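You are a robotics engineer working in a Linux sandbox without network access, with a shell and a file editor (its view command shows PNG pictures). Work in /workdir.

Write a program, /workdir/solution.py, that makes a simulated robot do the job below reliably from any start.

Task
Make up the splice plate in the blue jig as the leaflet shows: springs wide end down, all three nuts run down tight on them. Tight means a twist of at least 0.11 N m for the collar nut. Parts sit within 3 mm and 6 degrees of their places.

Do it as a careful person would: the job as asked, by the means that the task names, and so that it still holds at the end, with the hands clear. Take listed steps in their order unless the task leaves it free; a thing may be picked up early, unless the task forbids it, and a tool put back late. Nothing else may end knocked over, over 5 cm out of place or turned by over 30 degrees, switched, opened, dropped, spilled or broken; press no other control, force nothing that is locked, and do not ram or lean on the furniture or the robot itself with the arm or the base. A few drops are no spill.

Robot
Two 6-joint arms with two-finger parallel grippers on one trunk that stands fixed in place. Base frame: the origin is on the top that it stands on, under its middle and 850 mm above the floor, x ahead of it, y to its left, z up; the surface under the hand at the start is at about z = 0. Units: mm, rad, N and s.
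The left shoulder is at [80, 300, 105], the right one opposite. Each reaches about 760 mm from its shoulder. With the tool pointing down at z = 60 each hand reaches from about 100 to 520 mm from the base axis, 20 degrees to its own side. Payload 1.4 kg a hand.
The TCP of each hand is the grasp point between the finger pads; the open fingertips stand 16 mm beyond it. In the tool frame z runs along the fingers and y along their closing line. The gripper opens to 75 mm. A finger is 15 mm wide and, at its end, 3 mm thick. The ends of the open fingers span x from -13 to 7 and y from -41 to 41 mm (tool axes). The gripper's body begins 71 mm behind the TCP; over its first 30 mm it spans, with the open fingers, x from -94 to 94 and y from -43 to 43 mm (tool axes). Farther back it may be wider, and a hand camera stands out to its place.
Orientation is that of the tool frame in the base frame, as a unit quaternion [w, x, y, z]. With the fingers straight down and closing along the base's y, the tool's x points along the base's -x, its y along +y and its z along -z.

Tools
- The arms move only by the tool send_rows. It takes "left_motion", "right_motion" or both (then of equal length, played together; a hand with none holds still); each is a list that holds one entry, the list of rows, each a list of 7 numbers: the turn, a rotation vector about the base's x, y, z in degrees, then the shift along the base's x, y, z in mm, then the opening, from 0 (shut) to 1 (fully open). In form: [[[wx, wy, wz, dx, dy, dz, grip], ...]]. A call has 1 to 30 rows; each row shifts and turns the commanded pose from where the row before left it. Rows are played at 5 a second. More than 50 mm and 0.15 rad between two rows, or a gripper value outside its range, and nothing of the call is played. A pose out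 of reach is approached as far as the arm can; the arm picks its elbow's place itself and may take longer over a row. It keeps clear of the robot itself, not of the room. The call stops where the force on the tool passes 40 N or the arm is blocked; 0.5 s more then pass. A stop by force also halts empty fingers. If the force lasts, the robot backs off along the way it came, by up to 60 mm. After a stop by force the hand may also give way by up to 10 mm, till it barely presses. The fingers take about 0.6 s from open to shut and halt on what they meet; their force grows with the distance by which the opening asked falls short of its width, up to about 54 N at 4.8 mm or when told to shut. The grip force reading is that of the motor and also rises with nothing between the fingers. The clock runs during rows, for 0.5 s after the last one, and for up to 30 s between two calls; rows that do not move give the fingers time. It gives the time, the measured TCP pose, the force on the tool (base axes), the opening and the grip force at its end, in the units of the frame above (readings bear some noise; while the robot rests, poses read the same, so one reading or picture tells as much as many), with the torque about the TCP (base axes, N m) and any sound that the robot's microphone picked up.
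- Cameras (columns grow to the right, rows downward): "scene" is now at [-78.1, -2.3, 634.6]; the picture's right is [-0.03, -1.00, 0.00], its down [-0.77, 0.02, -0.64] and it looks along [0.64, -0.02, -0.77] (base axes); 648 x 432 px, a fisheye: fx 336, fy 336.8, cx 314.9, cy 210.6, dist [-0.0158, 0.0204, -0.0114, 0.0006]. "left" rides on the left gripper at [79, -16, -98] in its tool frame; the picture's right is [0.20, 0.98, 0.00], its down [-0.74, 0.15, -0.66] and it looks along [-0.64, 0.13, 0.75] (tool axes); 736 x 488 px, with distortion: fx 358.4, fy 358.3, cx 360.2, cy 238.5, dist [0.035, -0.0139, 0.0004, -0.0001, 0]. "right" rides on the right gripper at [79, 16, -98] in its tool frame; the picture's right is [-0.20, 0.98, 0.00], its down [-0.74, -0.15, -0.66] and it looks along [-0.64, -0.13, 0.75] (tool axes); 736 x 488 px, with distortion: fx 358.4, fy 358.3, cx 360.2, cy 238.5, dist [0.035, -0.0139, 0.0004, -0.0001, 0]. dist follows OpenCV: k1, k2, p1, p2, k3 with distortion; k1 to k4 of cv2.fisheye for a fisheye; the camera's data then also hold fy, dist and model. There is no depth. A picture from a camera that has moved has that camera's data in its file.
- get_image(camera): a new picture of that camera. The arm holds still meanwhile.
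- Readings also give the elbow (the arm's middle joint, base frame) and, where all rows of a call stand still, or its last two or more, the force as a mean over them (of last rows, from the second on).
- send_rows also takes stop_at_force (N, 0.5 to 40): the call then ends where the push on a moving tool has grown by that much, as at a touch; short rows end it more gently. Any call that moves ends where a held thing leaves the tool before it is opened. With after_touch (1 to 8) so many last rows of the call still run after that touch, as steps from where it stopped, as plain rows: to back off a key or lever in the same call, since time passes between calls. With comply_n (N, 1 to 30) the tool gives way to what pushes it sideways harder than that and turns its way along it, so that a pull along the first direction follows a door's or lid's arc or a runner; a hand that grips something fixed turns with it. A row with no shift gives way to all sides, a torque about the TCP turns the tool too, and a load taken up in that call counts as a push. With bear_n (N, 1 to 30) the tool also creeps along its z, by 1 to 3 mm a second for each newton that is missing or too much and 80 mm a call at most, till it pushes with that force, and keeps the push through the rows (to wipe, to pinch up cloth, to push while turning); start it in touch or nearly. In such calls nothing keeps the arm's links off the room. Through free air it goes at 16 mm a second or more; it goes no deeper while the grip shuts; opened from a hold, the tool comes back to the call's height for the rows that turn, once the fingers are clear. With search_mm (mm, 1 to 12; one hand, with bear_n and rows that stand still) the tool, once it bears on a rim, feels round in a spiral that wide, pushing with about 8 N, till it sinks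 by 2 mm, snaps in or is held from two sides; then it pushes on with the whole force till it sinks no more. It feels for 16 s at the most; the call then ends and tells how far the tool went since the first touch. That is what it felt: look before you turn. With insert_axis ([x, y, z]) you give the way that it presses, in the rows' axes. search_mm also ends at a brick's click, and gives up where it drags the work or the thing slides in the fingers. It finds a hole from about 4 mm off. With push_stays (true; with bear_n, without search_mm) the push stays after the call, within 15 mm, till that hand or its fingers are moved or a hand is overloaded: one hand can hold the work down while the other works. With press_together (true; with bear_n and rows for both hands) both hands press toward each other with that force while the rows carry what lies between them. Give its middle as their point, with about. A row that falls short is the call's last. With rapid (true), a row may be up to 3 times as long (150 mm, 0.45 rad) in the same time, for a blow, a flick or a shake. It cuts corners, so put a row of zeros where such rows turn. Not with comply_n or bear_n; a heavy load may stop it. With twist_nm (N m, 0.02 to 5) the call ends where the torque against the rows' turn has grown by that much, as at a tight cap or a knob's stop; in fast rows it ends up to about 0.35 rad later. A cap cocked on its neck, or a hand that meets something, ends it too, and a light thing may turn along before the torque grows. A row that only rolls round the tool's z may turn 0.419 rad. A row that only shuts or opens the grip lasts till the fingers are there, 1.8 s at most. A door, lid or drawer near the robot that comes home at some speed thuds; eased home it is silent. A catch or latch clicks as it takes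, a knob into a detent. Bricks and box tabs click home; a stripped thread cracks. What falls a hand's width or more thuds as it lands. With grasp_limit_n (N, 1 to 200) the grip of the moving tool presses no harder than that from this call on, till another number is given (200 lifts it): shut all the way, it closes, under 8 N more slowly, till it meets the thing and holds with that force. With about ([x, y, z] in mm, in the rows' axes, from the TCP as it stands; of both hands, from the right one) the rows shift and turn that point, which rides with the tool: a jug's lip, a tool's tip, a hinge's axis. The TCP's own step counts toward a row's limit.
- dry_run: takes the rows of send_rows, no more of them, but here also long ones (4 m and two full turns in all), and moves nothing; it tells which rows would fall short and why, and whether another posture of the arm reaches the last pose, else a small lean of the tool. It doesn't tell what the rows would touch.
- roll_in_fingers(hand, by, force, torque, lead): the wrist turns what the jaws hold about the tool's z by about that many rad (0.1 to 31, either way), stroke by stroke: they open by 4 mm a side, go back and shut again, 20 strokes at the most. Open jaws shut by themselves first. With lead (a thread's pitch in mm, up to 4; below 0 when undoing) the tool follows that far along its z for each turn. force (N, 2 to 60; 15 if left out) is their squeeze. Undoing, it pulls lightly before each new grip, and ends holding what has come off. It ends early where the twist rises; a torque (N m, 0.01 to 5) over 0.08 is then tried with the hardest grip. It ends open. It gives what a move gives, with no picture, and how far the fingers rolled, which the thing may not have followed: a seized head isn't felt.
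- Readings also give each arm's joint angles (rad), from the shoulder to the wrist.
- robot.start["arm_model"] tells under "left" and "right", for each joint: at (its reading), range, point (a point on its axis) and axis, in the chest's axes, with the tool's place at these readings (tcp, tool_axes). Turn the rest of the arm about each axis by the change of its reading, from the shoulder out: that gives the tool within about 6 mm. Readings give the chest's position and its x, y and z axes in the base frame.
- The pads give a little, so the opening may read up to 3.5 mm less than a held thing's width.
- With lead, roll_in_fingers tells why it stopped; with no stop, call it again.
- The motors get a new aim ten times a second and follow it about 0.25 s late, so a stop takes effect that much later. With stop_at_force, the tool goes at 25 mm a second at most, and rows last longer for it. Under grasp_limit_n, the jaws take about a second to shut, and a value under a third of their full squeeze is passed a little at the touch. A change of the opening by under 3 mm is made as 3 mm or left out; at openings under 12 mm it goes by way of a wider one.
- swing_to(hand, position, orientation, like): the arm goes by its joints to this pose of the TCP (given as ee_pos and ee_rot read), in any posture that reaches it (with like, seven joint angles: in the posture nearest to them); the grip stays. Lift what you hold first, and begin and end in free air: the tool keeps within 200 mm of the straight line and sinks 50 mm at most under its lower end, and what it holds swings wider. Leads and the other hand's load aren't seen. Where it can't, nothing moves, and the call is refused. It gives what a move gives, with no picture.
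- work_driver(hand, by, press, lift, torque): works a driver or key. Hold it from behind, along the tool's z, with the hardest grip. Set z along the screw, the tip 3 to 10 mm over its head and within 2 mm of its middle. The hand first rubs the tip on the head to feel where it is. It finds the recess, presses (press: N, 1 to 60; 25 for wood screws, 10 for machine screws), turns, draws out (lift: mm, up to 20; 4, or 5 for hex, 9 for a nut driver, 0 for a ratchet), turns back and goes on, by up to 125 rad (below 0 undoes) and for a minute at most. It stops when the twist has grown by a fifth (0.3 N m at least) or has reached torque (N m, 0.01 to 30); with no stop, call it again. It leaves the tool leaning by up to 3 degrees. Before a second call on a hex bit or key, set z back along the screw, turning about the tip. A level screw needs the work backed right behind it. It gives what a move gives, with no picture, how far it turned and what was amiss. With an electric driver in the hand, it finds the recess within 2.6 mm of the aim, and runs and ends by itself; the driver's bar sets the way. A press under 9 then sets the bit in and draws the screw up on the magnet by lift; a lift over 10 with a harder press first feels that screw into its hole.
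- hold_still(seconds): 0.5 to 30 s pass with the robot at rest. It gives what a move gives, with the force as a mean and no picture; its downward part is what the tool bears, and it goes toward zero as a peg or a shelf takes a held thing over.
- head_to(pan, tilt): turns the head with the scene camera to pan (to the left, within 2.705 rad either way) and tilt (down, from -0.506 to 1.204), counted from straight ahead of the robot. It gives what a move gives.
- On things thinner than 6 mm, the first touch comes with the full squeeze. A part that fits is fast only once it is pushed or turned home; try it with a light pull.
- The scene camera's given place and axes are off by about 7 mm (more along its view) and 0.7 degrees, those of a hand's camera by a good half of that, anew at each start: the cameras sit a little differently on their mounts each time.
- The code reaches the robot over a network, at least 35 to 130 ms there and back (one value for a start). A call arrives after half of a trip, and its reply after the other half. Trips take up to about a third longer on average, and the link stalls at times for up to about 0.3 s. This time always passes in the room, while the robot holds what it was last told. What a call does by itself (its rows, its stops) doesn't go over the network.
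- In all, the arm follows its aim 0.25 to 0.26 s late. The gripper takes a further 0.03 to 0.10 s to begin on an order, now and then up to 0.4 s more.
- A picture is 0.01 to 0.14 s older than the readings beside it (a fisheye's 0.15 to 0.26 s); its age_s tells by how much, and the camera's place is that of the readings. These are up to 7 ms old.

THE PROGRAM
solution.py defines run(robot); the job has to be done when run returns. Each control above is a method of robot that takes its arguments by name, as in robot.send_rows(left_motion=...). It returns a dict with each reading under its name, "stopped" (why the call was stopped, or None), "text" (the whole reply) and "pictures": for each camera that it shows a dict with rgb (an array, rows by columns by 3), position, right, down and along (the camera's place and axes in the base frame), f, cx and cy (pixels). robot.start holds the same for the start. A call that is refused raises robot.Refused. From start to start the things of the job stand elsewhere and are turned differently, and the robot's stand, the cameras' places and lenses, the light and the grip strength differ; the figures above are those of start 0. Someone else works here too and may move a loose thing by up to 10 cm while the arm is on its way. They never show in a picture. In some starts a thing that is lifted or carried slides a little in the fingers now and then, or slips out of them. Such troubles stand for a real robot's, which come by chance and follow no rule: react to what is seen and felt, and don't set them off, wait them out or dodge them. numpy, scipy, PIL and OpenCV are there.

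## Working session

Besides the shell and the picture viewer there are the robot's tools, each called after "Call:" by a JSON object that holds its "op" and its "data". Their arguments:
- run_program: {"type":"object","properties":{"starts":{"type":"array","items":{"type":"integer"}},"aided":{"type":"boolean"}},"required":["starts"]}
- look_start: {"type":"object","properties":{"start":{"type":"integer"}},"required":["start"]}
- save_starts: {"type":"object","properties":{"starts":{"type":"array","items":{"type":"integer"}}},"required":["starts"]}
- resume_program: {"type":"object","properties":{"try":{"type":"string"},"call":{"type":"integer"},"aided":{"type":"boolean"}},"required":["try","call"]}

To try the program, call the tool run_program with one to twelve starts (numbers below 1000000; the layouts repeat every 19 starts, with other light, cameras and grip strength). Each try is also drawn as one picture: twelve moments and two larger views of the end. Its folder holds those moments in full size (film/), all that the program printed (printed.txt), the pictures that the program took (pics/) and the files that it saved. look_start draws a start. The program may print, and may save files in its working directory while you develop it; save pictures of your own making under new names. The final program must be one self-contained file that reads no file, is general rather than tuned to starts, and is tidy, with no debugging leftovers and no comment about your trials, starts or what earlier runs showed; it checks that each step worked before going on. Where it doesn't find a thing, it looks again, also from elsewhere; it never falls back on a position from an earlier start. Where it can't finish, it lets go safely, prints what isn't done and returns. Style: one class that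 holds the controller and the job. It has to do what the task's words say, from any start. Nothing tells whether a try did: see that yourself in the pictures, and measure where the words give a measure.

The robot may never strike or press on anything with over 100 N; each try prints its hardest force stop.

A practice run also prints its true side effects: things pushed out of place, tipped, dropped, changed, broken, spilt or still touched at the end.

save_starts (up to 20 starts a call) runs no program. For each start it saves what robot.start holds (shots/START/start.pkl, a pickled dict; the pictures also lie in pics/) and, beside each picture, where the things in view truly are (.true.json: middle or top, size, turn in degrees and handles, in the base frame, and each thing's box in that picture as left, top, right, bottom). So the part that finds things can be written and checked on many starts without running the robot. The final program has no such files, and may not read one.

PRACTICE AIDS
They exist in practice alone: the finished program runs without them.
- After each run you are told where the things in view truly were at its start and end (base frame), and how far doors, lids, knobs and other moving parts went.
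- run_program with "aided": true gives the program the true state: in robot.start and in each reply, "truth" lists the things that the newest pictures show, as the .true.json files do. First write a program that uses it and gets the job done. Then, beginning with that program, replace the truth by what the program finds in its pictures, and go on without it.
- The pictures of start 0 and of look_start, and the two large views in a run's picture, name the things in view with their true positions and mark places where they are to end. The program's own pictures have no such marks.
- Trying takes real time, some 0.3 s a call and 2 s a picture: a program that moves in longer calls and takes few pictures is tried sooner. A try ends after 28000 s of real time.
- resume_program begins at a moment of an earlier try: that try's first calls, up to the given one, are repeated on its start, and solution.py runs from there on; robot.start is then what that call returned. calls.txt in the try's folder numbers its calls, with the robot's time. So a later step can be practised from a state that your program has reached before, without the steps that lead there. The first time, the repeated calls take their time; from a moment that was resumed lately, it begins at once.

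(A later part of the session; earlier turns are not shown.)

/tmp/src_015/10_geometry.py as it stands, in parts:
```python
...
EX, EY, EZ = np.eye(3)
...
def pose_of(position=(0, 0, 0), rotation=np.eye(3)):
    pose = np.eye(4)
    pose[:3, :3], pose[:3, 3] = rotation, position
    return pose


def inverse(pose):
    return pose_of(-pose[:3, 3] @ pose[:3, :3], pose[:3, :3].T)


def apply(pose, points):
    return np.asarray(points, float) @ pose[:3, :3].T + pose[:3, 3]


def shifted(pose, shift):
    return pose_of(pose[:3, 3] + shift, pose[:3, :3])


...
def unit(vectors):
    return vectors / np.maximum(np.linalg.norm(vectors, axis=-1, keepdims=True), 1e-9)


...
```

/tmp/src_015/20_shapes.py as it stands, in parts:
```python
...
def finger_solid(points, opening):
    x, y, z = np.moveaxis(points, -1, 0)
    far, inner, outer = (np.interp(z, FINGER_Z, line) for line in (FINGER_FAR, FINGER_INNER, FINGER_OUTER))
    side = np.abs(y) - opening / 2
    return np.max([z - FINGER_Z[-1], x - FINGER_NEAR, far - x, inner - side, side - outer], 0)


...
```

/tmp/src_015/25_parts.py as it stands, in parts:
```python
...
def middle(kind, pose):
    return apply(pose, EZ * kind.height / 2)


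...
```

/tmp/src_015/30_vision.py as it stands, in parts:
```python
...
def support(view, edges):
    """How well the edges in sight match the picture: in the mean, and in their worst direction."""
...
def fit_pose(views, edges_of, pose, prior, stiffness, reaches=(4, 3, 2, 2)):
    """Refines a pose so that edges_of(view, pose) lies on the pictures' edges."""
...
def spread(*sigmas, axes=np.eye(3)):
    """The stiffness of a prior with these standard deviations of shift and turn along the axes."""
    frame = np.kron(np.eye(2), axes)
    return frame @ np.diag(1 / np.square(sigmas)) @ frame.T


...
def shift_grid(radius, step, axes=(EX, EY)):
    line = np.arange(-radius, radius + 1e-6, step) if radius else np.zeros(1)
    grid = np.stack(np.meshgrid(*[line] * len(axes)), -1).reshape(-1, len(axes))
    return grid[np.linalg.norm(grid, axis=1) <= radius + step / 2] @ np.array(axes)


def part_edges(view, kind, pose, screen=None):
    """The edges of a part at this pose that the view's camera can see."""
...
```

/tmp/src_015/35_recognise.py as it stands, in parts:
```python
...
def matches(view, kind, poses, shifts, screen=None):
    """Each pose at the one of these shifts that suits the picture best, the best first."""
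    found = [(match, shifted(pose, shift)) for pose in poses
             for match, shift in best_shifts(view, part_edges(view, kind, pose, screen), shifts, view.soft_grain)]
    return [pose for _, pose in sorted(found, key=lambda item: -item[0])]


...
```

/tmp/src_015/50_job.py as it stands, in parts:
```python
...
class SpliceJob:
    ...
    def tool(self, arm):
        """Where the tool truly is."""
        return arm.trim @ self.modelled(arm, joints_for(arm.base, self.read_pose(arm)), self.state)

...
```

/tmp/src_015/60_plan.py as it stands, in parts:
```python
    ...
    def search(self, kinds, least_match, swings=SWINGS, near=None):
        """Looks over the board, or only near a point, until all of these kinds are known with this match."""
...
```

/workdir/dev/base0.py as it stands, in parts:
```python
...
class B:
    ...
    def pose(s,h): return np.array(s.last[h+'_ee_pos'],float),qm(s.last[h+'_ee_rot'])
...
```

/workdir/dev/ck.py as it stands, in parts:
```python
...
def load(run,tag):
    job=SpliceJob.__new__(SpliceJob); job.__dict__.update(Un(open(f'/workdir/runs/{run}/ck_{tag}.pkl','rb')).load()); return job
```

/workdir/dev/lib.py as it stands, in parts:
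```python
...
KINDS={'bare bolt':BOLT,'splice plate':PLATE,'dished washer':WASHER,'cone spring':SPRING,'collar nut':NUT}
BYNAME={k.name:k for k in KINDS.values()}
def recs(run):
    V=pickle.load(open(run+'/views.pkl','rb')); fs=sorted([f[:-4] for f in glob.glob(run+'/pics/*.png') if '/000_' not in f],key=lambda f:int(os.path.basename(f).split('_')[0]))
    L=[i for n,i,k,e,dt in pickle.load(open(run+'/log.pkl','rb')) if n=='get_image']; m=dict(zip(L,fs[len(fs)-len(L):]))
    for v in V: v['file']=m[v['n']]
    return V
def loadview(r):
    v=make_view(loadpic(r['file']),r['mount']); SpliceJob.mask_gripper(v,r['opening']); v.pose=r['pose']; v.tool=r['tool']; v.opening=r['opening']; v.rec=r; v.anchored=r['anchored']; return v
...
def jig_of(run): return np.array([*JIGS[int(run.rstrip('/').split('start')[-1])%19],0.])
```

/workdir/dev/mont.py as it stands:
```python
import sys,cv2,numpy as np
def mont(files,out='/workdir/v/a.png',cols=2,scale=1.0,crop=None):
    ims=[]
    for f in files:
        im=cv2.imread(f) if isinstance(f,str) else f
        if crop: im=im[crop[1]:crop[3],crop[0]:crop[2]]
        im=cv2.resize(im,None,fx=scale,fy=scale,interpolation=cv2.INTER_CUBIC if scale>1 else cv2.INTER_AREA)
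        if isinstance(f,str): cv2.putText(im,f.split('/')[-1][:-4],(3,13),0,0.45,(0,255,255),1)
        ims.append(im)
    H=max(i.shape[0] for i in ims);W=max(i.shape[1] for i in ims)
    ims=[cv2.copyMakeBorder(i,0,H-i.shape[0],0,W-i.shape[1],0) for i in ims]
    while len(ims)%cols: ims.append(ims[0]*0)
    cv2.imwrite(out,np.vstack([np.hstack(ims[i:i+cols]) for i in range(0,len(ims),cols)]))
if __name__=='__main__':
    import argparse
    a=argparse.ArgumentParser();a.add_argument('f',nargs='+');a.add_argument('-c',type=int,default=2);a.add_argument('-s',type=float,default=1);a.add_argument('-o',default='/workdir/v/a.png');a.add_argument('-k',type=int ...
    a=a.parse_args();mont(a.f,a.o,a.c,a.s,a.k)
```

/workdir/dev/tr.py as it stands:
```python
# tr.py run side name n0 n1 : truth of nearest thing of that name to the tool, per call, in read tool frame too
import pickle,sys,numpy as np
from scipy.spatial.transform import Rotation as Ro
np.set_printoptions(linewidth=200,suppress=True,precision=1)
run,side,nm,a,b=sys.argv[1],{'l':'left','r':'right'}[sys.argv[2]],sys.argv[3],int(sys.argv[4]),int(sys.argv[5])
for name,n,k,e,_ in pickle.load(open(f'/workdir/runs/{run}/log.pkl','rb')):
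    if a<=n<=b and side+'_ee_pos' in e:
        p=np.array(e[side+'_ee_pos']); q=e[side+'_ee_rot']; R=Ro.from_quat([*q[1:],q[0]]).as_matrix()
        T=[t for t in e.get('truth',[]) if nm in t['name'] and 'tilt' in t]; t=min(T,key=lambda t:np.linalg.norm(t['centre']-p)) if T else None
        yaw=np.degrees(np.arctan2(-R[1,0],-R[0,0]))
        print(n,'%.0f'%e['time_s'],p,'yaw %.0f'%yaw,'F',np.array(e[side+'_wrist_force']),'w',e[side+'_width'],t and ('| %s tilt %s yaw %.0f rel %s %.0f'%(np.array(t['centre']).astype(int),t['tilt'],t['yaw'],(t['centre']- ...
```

```bash
cd /workdir; python dev/tr.py 015_start58 l washer 340 375 | cut -c1-150; cat > dev/loadstat.py <<'EOF'
import re,sys,glob,numpy as np
np.set_printoptions(linewidth=200,suppress=True,precision=1)
num=lambda s:np.array(list(map(float,s.split())))
kind=sys.argv[1]
for r in sorted(sum([glob.glob(f'/workdir/runs/{a}_*') for a in sys.argv[2:]],[])):
    o=''
    for l in open(r+'/dev.txt'):
        m=re.search(r"plan (\w+) (\S+) \('(\w)\w+', 'lean', (-?\d+)",l)
        if m and m[1]==kind: o+=f' | {m[3]}{m[4]}'
        m=re.search(r'load ([\d.]+) d \[(.*?)\] (\w+) \[(.*?)\] lean (\S+).*true \[(.*?)\]',l)
        if m and m[3]==kind: o+=' %.0f'%(num(m[6])[2]-num(m[4])[2])
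    print(r[-2:],o[:230])
EOF
python dev/loadstat.py washer 015;  python dev/loadstat.py spring 015; python dev/loadstat.py nut 015
```

```text
340 542 [ 267.7 -170.    60.3] yaw -180 F [-1.3  7.3 -1.5] w 54.8 | [ 280 -155   23] tilt 0 yaw -90 rel [  3.8 -17.2  38.2] 90 
342 543 [ 268.4 -170.6   54.3] yaw -180 F [-0.7  0.5  1.5] w 54.8 | [ 280 -155   23] tilt 0 yaw -90 rel [  4.4 -17.5  32.1] 90 
343 544 [ 269.7 -171.2   48.4] yaw -180 F [ 0.6 -2.8  0.2] w 54.8 | [ 280 -155   23] tilt 0 yaw -90 rel [  4.5 -17.7  26.1] 90 
344 545 [ 270.1 -171.    46.9] yaw -180 F [ 0.7 -4.3  0.8] w 54.8 | [ 280 -155   23] tilt 0 yaw -90 rel [  4.4 -17.4  24.5] 90 
345 548 [ 271.3 -174.2   49.2] yaw -179 F [-2.2  6.3 -0.6] w 35.1 | [ 281 -158   27] tilt 1 yaw -90 rel [  4.6 -17.9  22.6] 89 
346 549 [ 271.  -173.9   76.6] yaw -179 F [-0.8  1.4 -2.1] w 35.1 | [ 281 -158   54] tilt 1 yaw -90 rel [  4.8 -17.6  23. ] 89 
347 556 [284.8 197.  125. ] yaw -32 F [ 3.  -1.2 -0.3] w 35.1 | [284 203 117] tilt 1 yaw 59 rel [2.8 4.3 8.6] 91 
348 557 [284.  196.7 125.1] yaw -31 F [ 3.5 -2.4  1.4] w 35.1 | [283 202 117] tilt 1 yaw 59 rel [2.5 3.7 8.6] 90 
350 558 [278.7 197.8 119.4] yaw -31 F [ 3.9 -2.2  0.8] w 35.1 | [278 204 111] tilt 1 yaw 60 rel [2.7 4.6 9. ] 91 
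351 558 [278.4 196.1 111.3] yaw -31 F [ 3.8 -1.7  0.9] w 35.1 | [278 203 103] tilt 2 yaw 60 rel [3.  5.4 8.9] 91 
352 559 [278.9 194.9 105.6] yaw -31 F [ 4.8 -1.5  0.3] w 35.1 | [278 202  97] tilt 3 yaw 60 rel [3.7 5.3 9.2] 91 
353 560 [280.2 194.5 103.6] yaw -30 F [-0.1 -0.5  0.9] w 35.1 | [279 201  96] tilt 4 yaw 60 rel [3.7 4.7 8.1] 90 
354 561 [279.4 193.9 102.1] yaw -30 F [0.2 0.2 1. ] w 35.1 | [279 201  94] tilt 4 yaw 60 rel [3.3 5.6 8.6] 90 
355 561 [279.3 194.   98.6] yaw -30 F [0.  0.5 1.3] w 35.1 | [278 201  91] tilt 4 yaw 60 rel [4.1 5.  8.2] 90 
357 562 [279.1 194.1  96. ] yaw -30 F [0.6 0.4 1.5] w 35.1 | [278 201  88] tilt 3 yaw 60 rel [3.8 5.  8.5] 90 
358 563 [279.2 194.6  94.6] yaw -30 F [ 1.6 -1.4  0.6] w 35.1 | [278 201  86] tilt 4 yaw 60 rel [3.6 4.6 9.1] 90 
359 564 [278.9 193.   93.3] yaw -31 F [ 3.6 -2.2  1.1] w 35.1 | [278 200  85] tilt 4 yaw 60 rel [3.7 5.2 8.8] 91 
360 564 [278.8 192.8  91.3] yaw -31 F [ 2.9 -1.6 -0.2] w 35.1 | [278 200  83] tilt 4 yaw 60 rel [3.8 5.4 8.8] 91 
361 565 [279.5 192.9  89.8] yaw -30 F [ 0.7 -1.6  0.5] w 35.1 | [279 200  82] tilt 4 yaw 60 rel [3.5 5.5 8.3] 90 
362 566 [278.8 193.4  87.2] yaw -31 F [-1.2  1.   0.8] w 35.1 | [278 200  79] tilt 4 yaw 60 rel [3.5 4.9 8.7] 91 
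363 567 [279.3 192.8  86.5] yaw -31 F [-0.9  0.3  1.7] w 35.1 | [278 200  79] tilt 4 yaw 60 rel [4.3 5.2 8. ] 91 
364 568 [278.3 193.2  79.6] yaw -31 F [-0.4  1.   2.3] w 35.1 | [278 200  72] tilt 4 yaw 60 rel [3.2 5.4 8.1] 91 
365 568 [277.9 193.   71.1] yaw -31 F [1.  1.7 0.3] w 35.1 | [277 200  63] tilt 4 yaw 60 rel [3.8 5.2 8.6] 91 
366 569 [278.5 193.2  66.5] yaw -31 F [ 1.1 -0.9  1.1] w 35.1 | [278 200  58] tilt 4 yaw 60 rel [3.3 5.2 9. ] 91 
367 570 [278.2 193.8  63.1] yaw -30 F [ 1.5 -0.4  1. ] w 35.1 | [277 200  55] tilt 4 yaw 60 rel [3.6 4.4 8.6] 90 
368 570 [278.7 193.1  61.6] yaw -31 F [-3.9  2.5 -1.2] w 35.1 | [278 200  54] tilt 4 yaw 60 rel [3.6 5.2 8.1] 91 
370 571 [278.2 193.8  60.1] yaw -31 F [ 1.6 -1.4  0. ] w 35.1 | [278 201  52] tilt 4 yaw 60 rel [3.3 5.7 8.6] 91 
371 572 [278.1 193.5  60.1] yaw -31 F [ 1.7 -1.1  1.5] w 35.1 | [278 201  52] tilt 4 yaw 60 rel [3.3 6.  8.6] 91 
372 574 [278.2 194.4  59.4] yaw -31 F [0.7 0.2 1.6] w 35.1 | [277 201  51] tilt 4 yaw 60 rel [3.8 4.7 8.9] 91 
373 575 [278.2 194.2  59.4] yaw -31 F [0.4 0.  0.5] w 35.1 | [277 201  51] tilt 4 yaw 60 rel [3.9 4.9 8.9] 91 
374 576 [278.6 195.   59.7] yaw -31 F [0.3 0.  2.4] w 49.1 | [277 199  44] tilt 0 yaw 60 rel [ 2.3  1.8 16. ] 91 
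375 578 [282.9 192.4  82.6] yaw -31 F [ 0.6 -0.3 -1.2] w 49.1 | [277 199  44] tilt 0 yaw 60 rel [ 6.   0.7 39.1] 91 
57  | l-10 | l-10 3 3 3 | r-5 -0 0 0 | r0 -1 2 -0
58  | l-10 5 5 5 | l0 2 | r0 -1 -1 -0 | r0 0 -1 -0
59  | r0 -0 -1 -1 | r0 0 -1 -1 | r0 -0 0 1
60  | l-15 3 3 4 | r0 -0 -1 -1 | r0 -1 -1 -0 | r5 0
62  | l0 0 -0 0 | l0 0 0 0 | l0 -0 1 1
64  | r20 1 0 1 | r0 0 2 -0 | r0 1 1 1
65  | l-5 -1 0 -1 | r0 1 -1 2 | r0 0 | r0 0 0 0
68  | l0 -1 -1 -1 | r20 -0 0 1 | r0 1 0 1
70  | r0 -2 -2 -0 | r0 -1 -1 -0 | r0 2 2 2
73  | l0 -1 0 0 | r20 -1 1 0 | r0 -1 -1 -1
74  | l-10 3 2 1 | r0 | r0 | r0 | r5 | r15 | r0 | r0 8 9 13 8 | r0 7 9 8 | l0 -0 0 7 | r0 6 | r5 2 3 12 11 13 | r0 | r0 6 6 5 5 | r0 | r0 5 5 6 3 | r0 6 6 | l15 -1 -2 -0
75  | l0 4 3 3 | l0 0 | l0 | l25 2 2 2 | l0 1 | l0 1 -0 0
57  | l25 1 0 1 | r-5 0 1 1 | r0 -0 2 1
58  | l0 2 1 1 | r0 -0 1 1 | r-35 -0 -1 | r0 -2 -2 -0 | r0 1
59  | l0 1 2 2 | r0 1 1 -0 | r40 2 0 | r0 -0 0 1
60  | l25 1 1 1 | r0 -1 -3 -2 | r-5 2 | r0 2 2 2 | r0 -0
62  | l0 -0 -1 -1 | l0 -1 -1 -0 | l0 1 1 1
64  | r25 1 0 1 | r0 -0 -1 -1 | r0 0 0 1
65  | l-15 -1 0 1 | r0 -1 -1 -3 | r0 0 | r0 -2 -1 -1
68  | l20 -0 -0 1 | r20 0 1 1 | r0 2 2 1
70  | r0 -1 -0 1 | r0 1 2 -0 | r0 2 3 2
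73  | l-20 -2 -2 -1 | r20 1 1 1 | r45 2 -2 | r0 0 -1 -0 | r0 1
74  | l0 1 1 2 | r0 6 | r0 2 3 3 | r0 9 | r0 1 | r0 8 | r0 1 | r0 7 | r0 10 | r0 2
75  | l5 -1 0 -0 | l-10 -0 -0 -0 | l0 -0 | r-35 1 -2 | l0 1 0 2 | l0 0
57  | l0 -2 -2 | r0 1 -0 | l0 -1 -1 | r0 0 -2 | l0 -1 -1
58  | l0 -2 -1 | r0 -0 -1 | l0 -2 -2 | r0 -3 -3
59  | l0 -2 -1 | r0 -0 -2 | l0 -2 -2 | r0 -1 -2
60  | l0 | r0 0 -0 | l0 1 2 | r0 | l0 1 1 | r0 -1 -2
62  | l0 -1 -2 | l0 | l0 -1 -2 | l15 -0 0 | l0 1 1
64  | l0 -0 -0 | r0 1 -2 | l0 -1 -1 | r0 -1 -2
65  | r0 0 -1 | l0 -1 0 | r0 1 -2 | l0 -0 -1 | r0 0 0 | r0 -2 -2
68  | r0 -0 -0 | l0 0 1 | r0 0 -0 | l0 -1 -0 | r145 -0 -0 | r-75 -0 -1 | l0 -1 -0
70  | r-15 0 -2 | l0 -1 -3 | r0 0 -0 | r0 -0 -1
73  | l0 -1 -0 | r0 1 -1 | l0 -0 -0 | r5 1 -1 | l0 1 2 | r-140 | r-140 | r-140 | r-140 | r-140 | r-140 | r-140 | r-140 1 2 | r85 0 1 | l0 -0 0
74  | r0 0 -2 | l0 | l0 | r0 2 -2 | l0 | l0 -2 -2 | r0 | l0 -1 -2 | l0 | r0 -2 -2 | r0 | r0 | r0 | r0 | r0 | r0 | r0
75  | l0 1 1 | l0 | r0 0 -1 | l0 -1 -2 | r145 1 -0 | r-100 -0 | l90 -1 -2 | l0 -2 -0
```

```bash
cd /workdir/dev; cat lib.py | head -80; cat zoom.py; cat ck.py
```

```text
import glob,pickle,json,sys,os
sys.path.insert(0,'/workdir/dev')
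from mont import mont
_src=''.join(open(_f).read() for _f in sorted(glob.glob('/workdir/src/*.py'))); open('/tmp/_src.py','w').write(_src); exec(compile(_src,'/tmp/_src.py','exec'))
def qm(q): return Rotation.from_quat([q[1],q[2],q[3],q[0]]).as_matrix()
def loadpic(f):
    d=json.load(open(f+'.json')); d['rgb']=cv2.imread(f+'.png')[...,::-1]; return d
def frames(run):
    L=pickle.load(open(run+'/log.pkl','rb')); fs=sorted(glob.glob(run+'/pics/*.png'),key=lambda f:int(os.path.basename(f).split('_')[0])); fs=[f[:-4] for f in fs if '/000_' not in f]
    j=0;out=[];last=None
    for n,t,k,e,dt in L:
        if n=='get_image': out.append((fs[j],k['camera'],last,t)); j+=1
        elif 'left_ee_pos' in e: last=e
    return out
def overlay(view,edges,k=3,box=None,color=(0,0,255),pad=15,size=None):
    im=np.clip(np.exp(view.log)-25,0,255); im=(255*(im/255)**.75).astype(np.uint8)[...,::-1]
    uv=project(view,edges[:,:3]) if len(edges) else np.zeros((0,2))
    if box is None:
        c=(uv.min(0)+uv.max(0))/2; r=(uv.max(0)-uv.min(0)).max()/2+pad; box=[*(c-r),*(c+r)]
    if size: k=size/(box[2]-box[0])
    M=np.array([[k,0,-box[0]*k],[0,k,-box[1]*k]],float)
    o=cv2.warpAffine(np.ascontiguousarray(im),M,(int(round((box[2]-box[0])*k)),int(round((box[3]-box[1])*k))),flags=cv2.INTER_CUBIC)
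    for p in uv:
        if abs(p).max()<2000: cv2.circle(o,tuple(((p-box[:2])*k*16).astype(int)),14,color,-1,cv2.LINE_AA,4)
    return o
np.set_printoptions(linewidth=200,suppress=True,precision=2)
KINDS={'bare bolt':BOLT,'splice plate':PLATE,'dished washer':WASHER,'cone spring':SPRING,'collar nut':NUT}
BYNAME={k.name:k for k in KINDS.values()}
def recs(run):
    V=pickle.load(open(run+'/views.pkl','rb')); fs=sorted([f[:-4] for f in glob.glob(run+'/pics/*.png') if '/000_' not in f],key=lambda f:int(os.path.basename(f).split('_')[0]))
    L=[i for n,i,k,e,dt in pickle.load(open(run+'/log.pkl','rb')) if n=='get_image']; m=dict(zip(L,fs[len(fs)-len(L):]))
    for v in V: v['file']=m[v['n']]
    return V
def loadview(r):
    v=make_view(loadpic(r['file']),r['mount']); SpliceJob.mask_gripper(v,r['opening']); v.pose=r['pose']; v.tool=r['tool']; v.opening=r['opening']; v.rec=r; v.anchored=r['anchored']; return v
JIGS={0:(280,100),1:(280,100),2:(280,0),3:(280,100),4:(230,50),5:(280,500),6:(230,150),7:(280,50),8:(230,100),9:(280,150),10:(280,100),11:(280,150),12:(230,100),13:(230,0),14:(230,200),15:(230,50),16:(280,150),17:(280,100),18:(280,200)}
def jig_of(run): return np.array([*JIGS[int(run.rstrip('/').split('start')[-1])%19],0.])
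# zoom.py run:n[:what] ... : zoomed crops round the held thing / nearest loose thing; top plain, bottom with model
from lib import *
ims=[];ims2=[]
for a in sys.argv[1:]:
    run,n=a.split(':'); run=glob.glob(f'/workdir/runs/*{run}')[-1] if '_' in run else sorted(glob.glob(f'/workdir/runs/*_start{run}'))[-1]
    V=recs(run); i=[r['n'] for r in V].index(int(n)); r=V[i]; v=loadview(r)
    if r['held']: k,p=BYNAME[r['held'][0]],r['tool']@r['held'][1]
    else:
        k,p=min(r['loose']+r['fitted'],key=lambda t:np.linalg.norm(middle(BYNAME[t[0]],t[1])-apply(r['tool'],[0,0,50]))); k=BYNAME[k]
    E=part_edges(v,k,p); uv=project(v,E[:,:3]); c=(uv.min(0)+uv.max(0))/2; h=(uv.max(0)-uv.min(0)).max()/2+18; b=[*(c-h),*(c+h)]
    ims.append(overlay(v,E[:0],box=b,size=360)); ims2.append(overlay(v,E,box=b,size=360)); cv2.putText(ims[-1],a,(3,13),0,.45,(0,255,255),1)
mont(ims+ims2,cols=len(ims))
from lib import *
class Un(pickle.Unpickler):
    def persistent_load(s,n): return BYNAME[n]
def load(run,tag):
    job=SpliceJob.__new__(SpliceJob); job.__dict__.update(Un(open(f'/workdir/runs/{run}/ck_{tag}.pkl','rb')).load()); return job
```

```bash
cd /workdir/dev; export OMP_NUM_THREADS=1 OPENBLAS_NUM_THREADS=1; python zoom.py 58:341 58:349 58:356 58:369 2>&1 | tail -3
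```

```text
(no output)
```

View /workdir/v/a.png

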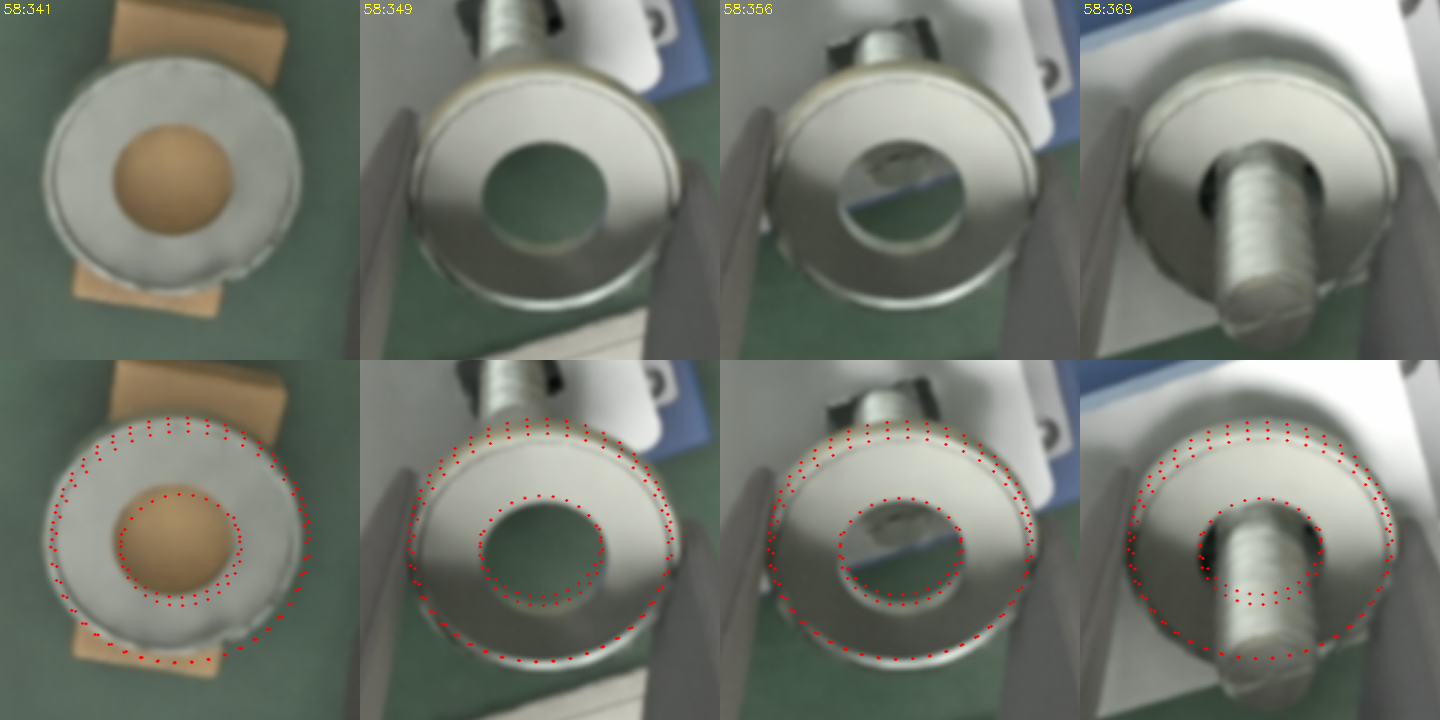

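```bash
cd /workdir/dev; export OMP_NUM_THREADS=1 OPENBLAS_NUM_THREADS=1; cat > wdepth.py <<'EOF'
from lib import *
from multiprocessing import Pool
TN={k.name:n for n,k in KINDS.items()}
def work(a):
    run,kn=a; kind=BYNAME[kn]; out=[]; J=jig_of(run)
    for r in recs(run):
        if r['held'] and r['held'][0]==kn and r['tag'] in('enter',):
            v=loadview(r); tool=r['tool']; pose=tool@r['held'][1]; v.clear[:]=1
            T=[t for t in r['truth'] if t['name']==TN[kn]]
            if not T: continue
            t=min(T,key=lambda t:np.linalg.norm(t['centre']-J-middle(kind,pose)))
            if t['tilt']>12: continue
            screen=lambda p: finger_solid(apply(inverse(tool),p),v.opening)-.8
            ray=unit(middle(kind,pose)-v.pose[:3,3]); res=[]
            for d in np.arange(-10,6.1,2):
                p=shifted(pose,d*ray); p=matches(v,kind,[p],shift_grid(2.5,.5,(tool[:3,0],tool[:3,1])),screen)[0]
                cen=pose_of(EZ*kind.height/2); eo=lambda _,c:part_edges(v,kind,c@inverse(cen),screen)
                q=fit_pose([v],eo,p@cen,p@cen,spread(2,2,2,2,2,1),(2,2,2))
                res.append((np.mean(support(v,eo(v,q))),q[2,3]))
            m,z=max(res); out.append((int(run[-2:]),r['n'],r['side']=='left',middle(kind,pose)[2]-t['centre'][2],z-t['centre'][2],m))
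    return out
if __name__=='__main__':
    R=np.array(sum(Pool(2).map(work,[(r,sys.argv[1]) for r in sorted(glob.glob('/workdir/runs/015_*'))],1),[]),float)
    for s in np.unique(R[:,0]):
        for sd in (1,0):
            w=R[(R[:,0]==s)&(R[:,2]==sd)]
            if len(w): print(int(s),'RL'[sd],' '.join('%.0f>%.1f'%tuple(x[3:5]) for x in w[:14]),'m %.2f'%w[:,5].mean())
    print('prior',R[:,3].mean(),R[:,3].std(),'fit',R[:,4].mean(),R[:,4].std())
EOF
python wdepth.py washer
```

```text
57 L -4>-3.9 -3>-3.5 m 0.68
57 R 0>-2.1 -0>-0.9 1>0.5 -1>-1.2 m 0.62
58 L -4>-3.2 -5>0.7 m 0.71
58 R 1>-3.2 1>2.6 -1>-0.8 1>-0.0 m 0.60
59 R 0>-1.1 1>-0.1 -0>-1.0 1>0.6 0>-0.8 -0>-0.1 m 0.63
60 L -3>-3.7 -3>-3.7 m 0.79
60 R 1>1.2 1>1.4 1>0.9 1>1.6 m 0.58
62 L -0>-1.3 0>-0.7 -0>0.1 -0>-0.0 0>2.0 -1>-2.1 m 0.59
64 R -1>-0.7 -0>0.2 -1>-0.5 -2>-0.4 -2>0.6 -1>-0.3 m 0.57
65 L 1>-1.9 -0>0.7 m 0.53
65 R -1>-0.8 1>-1.1 -0>0.4 -0>1.1 m 0.59
68 L 2>0.8 1>0.2 m 0.58
68 R -0>-0.7 -0>-3.6 -1>0.4 -0>-0.1 m 0.56
70 R 2>1.6 2>2.8 1>2.5 1>0.8 -2>-1.5 -2>-1.9 m 0.65
73 L 1>-2.5 -0>0.1 m 0.49
73 R 1>1.6 -1>-3.6 1>-1.3 1>-2.6 m 0.62
74 L -3>2.0 -3>2.1 1>2.1 -0>1.7 1>-0.7 2>-0.8 m 0.59
74 R -1>-2.4 -8>-5.1 -0>-3.2 m 0.50
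75 L -4>0.7 -4>0.8 -3>-4.0 -2>-3.4 -1>0.4 0>1.2 m 0.58
prior -0.6340254798940934 1.8156150972960572 fit -0.5363768372617538 1.8430386469216777
```

```bash
cd /workdir/dev; cat > closing.py <<'EOF'
import pickle,sys,glob,numpy as np
np.set_printoptions(linewidth=200,suppress=True,precision=1)
nm=sys.argv[1]
for run in sorted(sum([glob.glob(f'/workdir/runs/{a}_*') for a in sys.argv[2:]],[])):
    L=[x for x in pickle.load(open(run+'/log.pkl','rb')) if 'left_ee_pos' in x[3]]
    for i,(name,n,k,e,_) in enumerate(L):
        if 'grasp_limit_n' in k:
            side='left' if 'left_motion' in k else 'right'; b=L[i-1][3]; p=np.array(b[side+'_ee_pos']); q=np.array(e[side+'_ee_pos'])
            f=lambda e:min([t for t in e.get('truth',[]) if 'tilt' in t],key=lambda t:np.linalg.norm(t['centre']-p+[0,0,15]))
            t0,t1=f(b),f(e)
            if nm in t0['name'] and t0['centre'][2]<30:
                last=np.array(L[i-1][2][side+'_motion'][0])[:,3:6].sum(0)
                print(run[-2:],n,side[0],p,'tool',q-p,'part',np.subtract(t1['centre'],t0['centre']),t1['tilt'],'w',e[side+'_width'],'bend %.0f'%np.degrees(e[side+'_joint angles'][3]),'last',last,'F',np.array(e[side+'_wrist_force']))
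EOF
python closing.py washer 015
```

```text
57 239 l [ 273.6 -159.    41.3] tool [-0.4 -2.9  1.9] part [ 0. -1.  0.] 0 w 34.7 bend 50 last [ 0.3 -1.   0.3] F [0.2 1.  0.7]
57 258 l [ 273.1 -166.    41.1] tool [ 1.2 -0.3  4.7] part [ 1. -1.  3.] 0 w 34.7 bend 55 last [ 0.6 -0.7  0.8] F [-0.4 -4.5  5.9]
57 305 r [ 280.  -223.2   36.6] tool [ 0.5 -0.1 -0.9] part [0. 1. 0.] 1 w 34.2 bend 113 last [-0.6 -0.  -2.2] F [-0.1  1.4  1.2]
57 349 r [ 277.9 -287.9   35.4] tool [ 1.  -0.2 -1.3] part [ 0. -1.  0.] 0 w 34.4 bend 121 last [ 0.3 -0.1 -2.2] F [-3.9 -0.1  0.3]
58 345 l [ 270.1 -171.    46.9] tool [ 1.2 -3.2  2.3] part [ 1. -3.  4.] 1 w 35.1 bend 56 last [ 0.7 -0.1 -1.6] F [-2.2  6.3 -0.6]
58 406 r [ 279.6 -218.2   34. ] tool [ 0.7 -0.6 -1.2] part [ 1. -1.  0.] 1 w 34.9 bend 122 last [-0.4  0.1 -1.3] F [-1.4  0.1  0.3]
58 445 r [ 279.5 -286.3   33.6] tool [ 0.2 -0.2 -0.9] part [1. 0. 0.] 0 w 35.1 bend 124 last [-0.2 -0.2 -1.3] F [-3.7 -0.2  1.2]
59 349 r [ 278.5 -257.1   35.5] tool [-0.3  0.  -1.2] part [0. 0. 0.] 0 w 35.1 bend 120 last [-0.5 -0.2 -2. ] F [-3.5 -0.9  0.2]
59 386 r [ 279.7 -317.3   35.6] tool [ 0.   0.1 -0.4] part [0. 0. 0.] 0 w 34.2 bend 119 last [ 0.2 -0.  -0.7] F [-2.4 -0.8  0.7]
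59 423 r [ 279.6 -381.8   35.7] tool [ 0.1  0.3 -1.2] part [0. 0. 0.] 0 w 35.1 bend 117 last [-0.   0.1 -1.6] F [-2.3 -0.7  0.3]
60 247 l [ 278.8 -158.4   40. ] tool [ 0.7 -2.9  0.2] part [ 0. -2.  3.] 1 w 34.9 bend 50 last [ 0.4  0.5 -2.5] F [-2.2  7.  -2. ]
60 292 r [ 278.9 -219.1   35.6] tool [ 0.1 -0.1 -1. ] part [0. 0. 0.] 1 w 34.9 bend 120 last [-0.2  0.2 -0.5] F [-3.4  0.3  0.2]
60 334 r [ 278.5 -284.2   34.5] tool [ 0.8  0.4 -0.6] part [1. 0. 0.] 1 w 35.0 bend 121 last [-0.1  0.  -0.5] F [3.7 0.7 1.4]
62 321 l [279.4 242.6  34.5] tool [-0.1 -0.7 -0.7] part [ 0. -2.  0.] 1 w 34.3 bend 121 last [ 0.1  0.4 -1.1] F [-1.4  1.2  0.6]
62 363 l [279.  176.3  35.9] tool [ 0.7  0.7 -1.3] part [1. 0. 0.] 0 w 34.6 bend 118 last [-0.5  0.4 -1.1] F [ 0.  -0.3 -0.4]
62 403 l [276.9 110.4  34.9] tool [ 0.7 -0.5 -0.1] part [ 0. -1.  0.] 0 w 35.1 bend 112 last [-0.   0.4 -1.8] F [-1.1 -0.4  2.2]
64 298 r [ 276.6 -212.1   30. ] tool [ 0.5  0.9 -0.2] part [0. 0. 0.] 1 w 34.8 bend 135 last [ 0.4  0.4 -0.8] F [0.7 0.5 0.3]
64 339 r [ 280.1 -271.9   34.3] tool [-0.7  0.1 -1.2] part [0. 0. 0.] 0 w 35.1 bend 120 last [-0.1  0.2 -0.6] F [4.1 0.6 0.1]
64 377 r [ 277.9 -330.7   35.5] tool [ 0.1 -0.2 -1. ] part [1. 0. 0.] 1 w 35.1 bend 120 last [ 0.   0.1 -2.5] F [-3.6 -0.4  0.5]
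65 261 l [ 237.1 -142.5   36.8] tool [ 0.4 -0.8 -0.1] part [ 0. -1.  0.] 2 w 35.1 bend 59 last [ 0.6  0.1 -2.3] F [-2.3  7.1  0.4]
65 306 r [ 226.5 -216.7   34.9] tool [ 0.1  0.  -0.4] part [1. 1. 0.] 0 w 34.4 bend 131 last [-0.6  0.  -0.6] F [-1.  -0.5  0.5]
65 365 r [ 228.5 -282.4   35. ] tool [-0.4  0.9 -0.6] part [0. 0. 0.] 0 w 35.1 bend 134 last [-0.5 -0.1 -0.7] F [-1.8 -1.4  0.6]
68 369 l [ 286.6 -102.4   36.1] tool [ 0.1 -0.5 -1.6] part [0. 0. 0.] 0 w 34.3 bend 61 last [ 0.1  0.1 -2.5] F [ 3.2 -5.9  2.8]
68 413 r [ 273.6 -162.6   34.1] tool [ 0.4  0.6 -0.6] part [0. 0. 0.] 0 w 35.0 bend 129 last [ 0.1 -0.4 -0.6] F [ 0.8  0.4 -0.5]
68 460 r [ 279.1 -231.4   33.8] tool [ 0.3  1.1 -0.8] part [1. 2. 0.] 0 w 34.5 bend 124 last [-0.1 -0.2 -2.2] F [ 0.5 -0.5 -0.4]
70 292 r [ 227.6 -250.3   35.2] tool [-0.1  1.3  0. ] part [0. 1. 0.] 0 w 34.4 bend 136 last [ 0.2  0.2 -0.7] F [-2.6 -1.7  0.3]
70 333 r [ 231.3 -318.5   33.3] tool [-0.2 -0.1 -0.7] part [0. 0. 0.] 1 w 35.1 bend 136 last [-0.2  0.1 -1.7] F [ 2.8 -0.4  0. ]
70 371 r [ 233.2 -389.4   33. ] tool [0.1 0.5 0. ] part [0. 0. 0.] 0 w 35.1 bend 134 last [-0.4  0.2 -0.6] F [ 2.  -1.5  0.6]
73 291 l [ 278.4 -107.2   38.1] tool [ 0.  -1.2  0. ] part [0. 0. 0.] 0 w 34.4 bend 65 last [ 0.4 -0.4 -2.5] F [ 0.5 -0.6 -0.4]
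73 333 r [ 274.  -163.5   37.3] tool [-0.4  1.6 -1.2] part [0. 0. 0.] 1 w 34.4 bend 133 last [ 0.3 -0.1 -1.5] F [ 0.5 -0.8  0.2]
73 375 r [ 277.5 -231.8   36.9] tool [-0.3 -0.4 -1. ] part [-1. -1.  0.] 1 w 35.0 bend 123 last [-0.6  0.1 -1.7] F [ 0.6 -1.3  0.4]
74 313 l [ 270.3 -170.1   43.7] tool [ 0.6 -2.7  0.3] part [ 0. -3.  0.] 0 w 35.0 bend 56 last [ 0.2 -0.1 -2.2] F [ 1.2 -5.6  3. ]
74 353 r [ 274.4 -212.    40.7] tool [-0.2  0.3 -1. ] part [0. 2. 0.] 1 w 34.0 bend 123 last [ 0.1  0.2 -1.3] F [-3.4 -1.5  0.1]
74 368 r [ 275.1 -205.8   40.6] tool [-0.3 -0.1  0.1] part [ 1. 20.  0.] 0 w 0.0 bend 122 last [ 0.1  0.1 -1.9] F [3.1 0.8 4.5]
74 380 r [ 276.2 -283.    40. ] tool [ 0.  -0.3 -0.2] part [0. 3. 0.] 0 w 0.0 bend 124 last [-0.2  0.2 -1.3] F [ 3.3 -0.2  1.2]
74 396 r [ 274.  -187.3   37.2] tool [ 1.2  0.1 -0.6] part [-4.  5. -4.] 0 w 0.7 bend 125 last [ 0.2 -0.3 -1.5] F [-0.5 -0.9 -0.1]
74 410 r [ 279.1 -278.5   41.1] tool [ 0.2 -0.5 -0.7] part [-3. -4.  0.] 0 w 0.0 bend 125 last [-0.5 -0.1 -1.9] F [-0.9 -0.6  1.7]
74 425 r [ 270.8 -179.9   31.7] tool [ 0.3 -0.4 -0.7] part [-3. -1.  0.] 0 w 34.0 bend 129 last [-0.3 -0.3 -1.7] F [ 1.1  0.5 -0.8]
74 475 r [ 274.1 -285.5   39.6] tool [ 0.  -0.3 -1.2] part [0. 2. 0.] 1 w 35.0 bend 128 last [-0.1  0.  -0.6] F [-4.3  0.4  0.4]
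74 561 l [211.5 -34.   36.1] tool [ 0.9 -1.9  0.3] part [ 1. -2.  0.] 0 w 35.0 bend 103 last [0.  0.  3.7] F [-1.9  2.5  4.5]
74 691 r [ 200.6 -158.    32.8] tool [-0.1 -0.4  0.5] part [0. 0. 0.] 180 w 0.3 bend 135 last [0.  0.  0.6] F [ 1.2  1.  -0.1]
74 705 r [ 204.8 -152.5   35.2] tool [ 0.2 -0.5 -1.5] part [2. 3. 0.] 180 w 35.0 bend 138 last [-0.3 -0.5 -2.5] F [1.  0.6 1.2]
74 757 r [ 198.6 -150.    31.3] tool [-0.2  1.1  1.8] part [-1.  2.  0.] 180 w 0.0 bend 130 last [0.  0.  0.6] F [-0.2 -2.   0.2]
74 780 r [ 198.8 -149.3   32.3] tool [0.  0.9 1. ] part [ 0. -1.  0.] 180 w 35.0 bend 137 last [0.  0.  0.6] F [0.6 2.3 0.3]
74 829 r [ 199.8 -148.2   34. ] tool [-0.2  0.3 -1.1] part [2. 3. 0.] 180 w 34.3 bend 133 last [ 0.1  0.1 -1.5] F [-0.4 -0.3  0.1]
74 869 l [220.6  -5.7  41. ] tool [-0.8 -1.6 -1.2] part [-1. -1.  0.] 24 w 34.3 bend 116 last [-0.2  0.2 -1.2] F [-0.4  0.4  0.7]
75 285 l [274.3 -64.9  36.6] tool [ 0.6  1.2 -0.2] part [1. 0. 2.] 0 w 35.2 bend 65 last [ 0.1  0.2 -0.6] F [ 2.6 -3.4  5.4]
75 344 l [ 275.9 -129.6   49.9] tool [-0.7 -0.8  0.2] part [0. 0. 0.] 0 w 0.0 bend 57 last [0.1 0.1 5.1] F [-1.1  2.5  0.3]
75 356 l [ 273.3 -191.8   41.2] tool [ 0.1 -0.9 -1.2] part [1. 2. 0.] 1 w 35.2 bend 52 last [-0.1 -0.5 -1.5] F [-4.1  9.5 -0.5]
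75 426 l [ 276.9 -128.9   42.1] tool [ 0.2 -0.5  1. ] part [ 1. -3.  1.] 0 w 34.4 bend 56 last [-0.6  1.  -0.1] F [-1.5  2.7 -0.1]
```

```bash
cd /workdir/dev; cat > cmd.py <<'EOF'
# cmd.py run side a b : rows sent and the read motion
import pickle,sys,numpy as np
np.set_printoptions(linewidth=200,suppress=True,precision=1)
run,side,a,b=sys.argv[1],{'l':'left','r':'right'}[sys.argv[2]],int(sys.argv[3]),int(sys.argv[4]); last=None; lag=np.zeros(3)
for name,n,k,e,_ in pickle.load(open(f'/workdir/runs/{run}/log.pkl','rb')):
    if side+'_ee_pos' in e:
        p=np.array(e[side+'_ee_pos']); R=np.array(k.get(side+'_motion',[[[0]*7]])[0])
        if last is not None: lag+=R[:,3:6].sum(0)-(p-last)
        if e['stopped']: lag[:]=0
        if a<=n<=b: print(n,'%.1f'%e['time_s'],len(R),'sent',R[:,3:6].sum(0),'moved',p-last,'cmd-read',lag,'F',np.array(e[side+'_wrist_force']),'w',e[side+'_width'],np.degrees(e[side+'_joint angles']).round(1))
        last=p
EOF
python cmd.py 015_start58 l 338 347; python cmd.py 015_start57 l 232 260
```

```text
338 539.5 21 sent [ -20.9 -260.5   -7.8] moved [ -21.9 -259.6   -6. ] cmd-read [ 3.6 -0.3 -0.2] F [ 1.  -3.1  1.5] w 54.8 [  75.7   47.9    0.    45.5   79.2  101.4 -103.7]
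340 541.8 7 sent [ 11.5  -1.9 -41.7] moved [ 10.9  -0.1 -41.5] cmd-read [ 4.2 -2.1 -0.5] F [-1.3  7.3 -1.5] w 54.8 [  74.5   48.2    0.    54.4   70.6  101.4 -106.3]
342 542.8 1 sent [ 1.5 -0.7 -6.9] moved [ 0.7 -0.6 -6. ] cmd-read [ 5.  -2.2 -1.4] F [-0.7  0.5  1.5] w 54.8 [  74.4   48.6    0.    55.1   69.6  101.4 -106.5]
343 543.7 1 sent [ 1.  -0.4 -2.7] moved [ 1.3 -0.6 -5.9] cmd-read [ 4.7 -2.   1.8] F [ 0.6 -2.8  0.2] w 54.8 [  74.3   48.8    0.    56.1   68.3  101.4 -106.4]
344 544.6 1 sent [ 0.7 -0.1 -1.6] moved [ 0.4  0.2 -1.5] cmd-read [ 4.9 -2.3  1.6] F [ 0.7 -4.3  0.8] w 54.8 [  74.2   48.8    0.    56.4   67.9  101.4 -106.4]
345 547.8 3 sent [0. 0. 0.] moved [ 1.2 -3.2  2.3] cmd-read [ 3.7  0.9 -0.7] F [-2.2  6.3 -0.6] w 35.1 [  74.2   48.7    0.    56.2   67.4  101.4 -106.4]
346 549.4 5 sent [-0.1  0.4 30. ] moved [-0.3  0.3 27.4] cmd-read [3.9 1.  1.9] F [-0.8  1.4 -2.1] w 35.1 [  74.2   48.8    0.    49.9   73.4  101.4 -106.5]
347 556.0 30 sent [  9.3 368.2  48. ] moved [ 13.8 370.9  48.4] cmd-read [-0.6 -1.6  1.5] F [ 3.  -1.2 -0.3] w 35.1 [27.5 10.4  0.  94.9 81.6 93.2 -4.2]
232 368.4 18 sent [ -14.7 -257.8  -10.4] moved [ -16.3 -258.9   -6.7] cmd-read [ 4.3  2.9 -1.3] F [0.2 1.8 1.5] w 54.9 [ 75.6  49.1   0.   44.2  79.9 101.8 -93. ]
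234 370.7 7 sent [ 12.9   1.4 -44.2] moved [ 13.4   2.5 -43.6] cmd-read [ 3.8  1.7 -1.9] F [-2.4  7.6 -1.7] w 54.9 [ 73.5  52.8   0.   46.7  76.9 100.  -95.9]
236 371.8 1 sent [ 0.7 -0.2 -4.9] moved [ 0.4  3.3 -8.6] cmd-read [ 4.1 -1.8  1.9] F [ 1.2 -6.4  1. ] w 54.9 [ 73.1  52.7   0.   48.7  75.8  99.5 -96.2]
237 372.6 1 sent [ 0.9 -2.1 -2. ] moved [ 0.8 -2.  -2.8] cmd-read [ 4.1 -1.9  2.7] F [ 1.3 -6.4  0.4] w 54.9 [ 73.   52.7   0.   49.3  74.7  99.2 -96.5]
238 373.5 2 sent [ 0.3 -1.   0.3] moved [ 0.8 -0.8 -1.1] cmd-read [ 3.6 -2.1  4.1] F [ 0.1 -3.9 -1.1] w 54.9 [ 72.9  52.4   0.   50.   73.9  98.9 -96.7]
239 376.1 3 sent [0. 0. 0.] moved [-0.4 -2.9  1.9] cmd-read [4.  0.8 2.2] F [0.2 1.  0.7] w 34.7 [ 72.9  52.2   0.   49.9  73.3  98.6 -96.7]
240 378.9 5 sent [-0.1  0.6 30. ] moved [ 1.6 -1.7 32.9] cmd-read [0. 0. 0.] F [-1.6  7.8 -1. ] w 6.2 [ 72.8  53.6   0.   40.   81.3  98.6 -96.7]
241 380.2 3 sent [0. 0. 0.] moved [-0.7  0.7 -2. ] cmd-read [ 0.7 -0.7  2. ] F [-0.2  1.5  0.3] w 17.9 [ 72.8  53.6   0.   40.3  81.4  98.6 -96.7]
242 381.8 5 sent [-4.5  0.1 24.5] moved [-1.1 -5.4 25.5] cmd-read [-2.7  4.8  1. ] F [-2.3  7.2 -3. ] w 17.9 [ 73.2  55.2   0.   31.6  86.6  98.6 -96.7]
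243 383.4 5 sent [-6.1  3.2 29.2] moved [-7.2 11.1 25.2] cmd-read [-1.6 -3.2  5. ] F [ 2.4 -6.8  1.3] w 17.9 [ 73.6  35.4   0.   62.7  64.8  98.6 -96.1]
244 390.0 30 sent [-12.7 487.7  47.6] moved [-13.2 484.4  50.6] cmd-read [-1.1  0.1  2. ] F [-0.5 -0.1 -2.5] w 17.9 [ -0.7 -19.6   0.  108.7  77.8  90.7 -31.5]
245 392.8 11 sent [-49.5  90.5  -1.4] moved [-49.5  91.9  -0.9] cmd-read [-1.1 -1.3  1.5] F [ 0.3  0.9 -1.2] w 17.9 [-38.9 -19.3   0.  108.3  78.4  91.2   1. ]
246 395.9 1 sent [0 0 0] moved [ 0.  -0.1  0.2] cmd-read [-1.1 -1.2  1.3] F [ 0.8 -0.1 -1.1] w 17.9 [-38.9 -19.3   0.  108.3  78.4  91.2   1.1]
248 405.9 1 sent [0 0 0] moved [0.  0.1 0.3] cmd-read [-1.1 -1.3  1. ] F [ 0.8  0.5 -0.7] w 17.9 [-38.9 -19.3   0.  108.2  78.5  91.2   1.1]
249 412.6 30 sent [ -34.5 -337.8    7.5] moved [ -35.5 -335.7    7.1] cmd-read [-0.1 -3.4  1.4] F [-1.   1.7 -3.9] w 54.9 [  74.2  -19.4    0.   109.3   77.8   90.6 -102.6]
250 415.9 14 sent [  98.6 -245.9  -89.8] moved [  97.3 -250.4  -90.1] cmd-read [1.2 1.1 1.7] F [-1.8  7.6 -2.1] w 54.9 [  73.8   49.8    0.    43.3   80.6   98.3 -104.2]
252 418.3 6 sent [  5.6   0.5 -39.6] moved [  4.8   5.8 -43.3] cmd-read [ 2.  -4.2  5.5] F [-0.3  0.3 -1.3] w 54.9 [  73.1   49.6    0.    53.5   72.4   98.4 -104.3]
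254 419.3 1 sent [ 2.  -2.3 -2.5] moved [ 2.1 -4.1  1.7] cmd-read [ 1.9 -2.5  1.3] F [-2.4  7.3 -1.6] w 54.9 [  73.    50.1    0.    52.2   72.4   98.4 -104.3]
255 420.0 1 sent [ 0.9 -0.  -3.6] moved [ 0.8 -0.1 -4.3] cmd-read [ 2.  -2.4  2. ] F [ 1.  -2.7  0.7] w 54.9 [  72.9   50.1    0.    53.2   71.3   98.4 -104.3]
256 420.8 1 sent [ 0.7 -0.  -2.4] moved [ 0.1  1.  -6.1] cmd-read [ 2.5 -3.4  5.7] F [ 1.9 -7.8  0. ] w 54.9 [  72.9   49.9    0.    54.9   69.9   98.4 -104.4]
257 421.7 2 sent [ 0.6 -0.7  0.8] moved [ 0.4 -1.6  1.1] cmd-read [ 2.8 -2.5  5.3] F [-0.4  0.9 -2.2] w 54.9 [  72.9   49.9    0.    54.7   69.7   98.4 -104.5]
258 424.3 3 sent [0. 0. 0.] moved [ 1.2 -0.3  4.7] cmd-read [ 1.6 -2.2  0.6] F [-0.4 -4.5  5.9] w 34.7 [  72.8   49.4    0.    54.7   69.8   98.6 -104.7]
259 425.9 5 sent [-0.1  0.6 30. ] moved [ 2.1 -1.6 30.1] cmd-read [-0.6  0.   0.5] F [-2.3  8.1 -1.5] w 34.7 [  72.6   49.7    0.    47.3   76.1   98.6 -104.9]
260 432.4 30 sent [  1.4 364.2  51.9] moved [  2.4 366.7  49.8] cmd-read [-1.6 -2.5  2.6] F [ 1.8 -1.1  0.1] w 34.7 [25.3 10.2  0.  95.3 82.8 89.8 -3.4]
```

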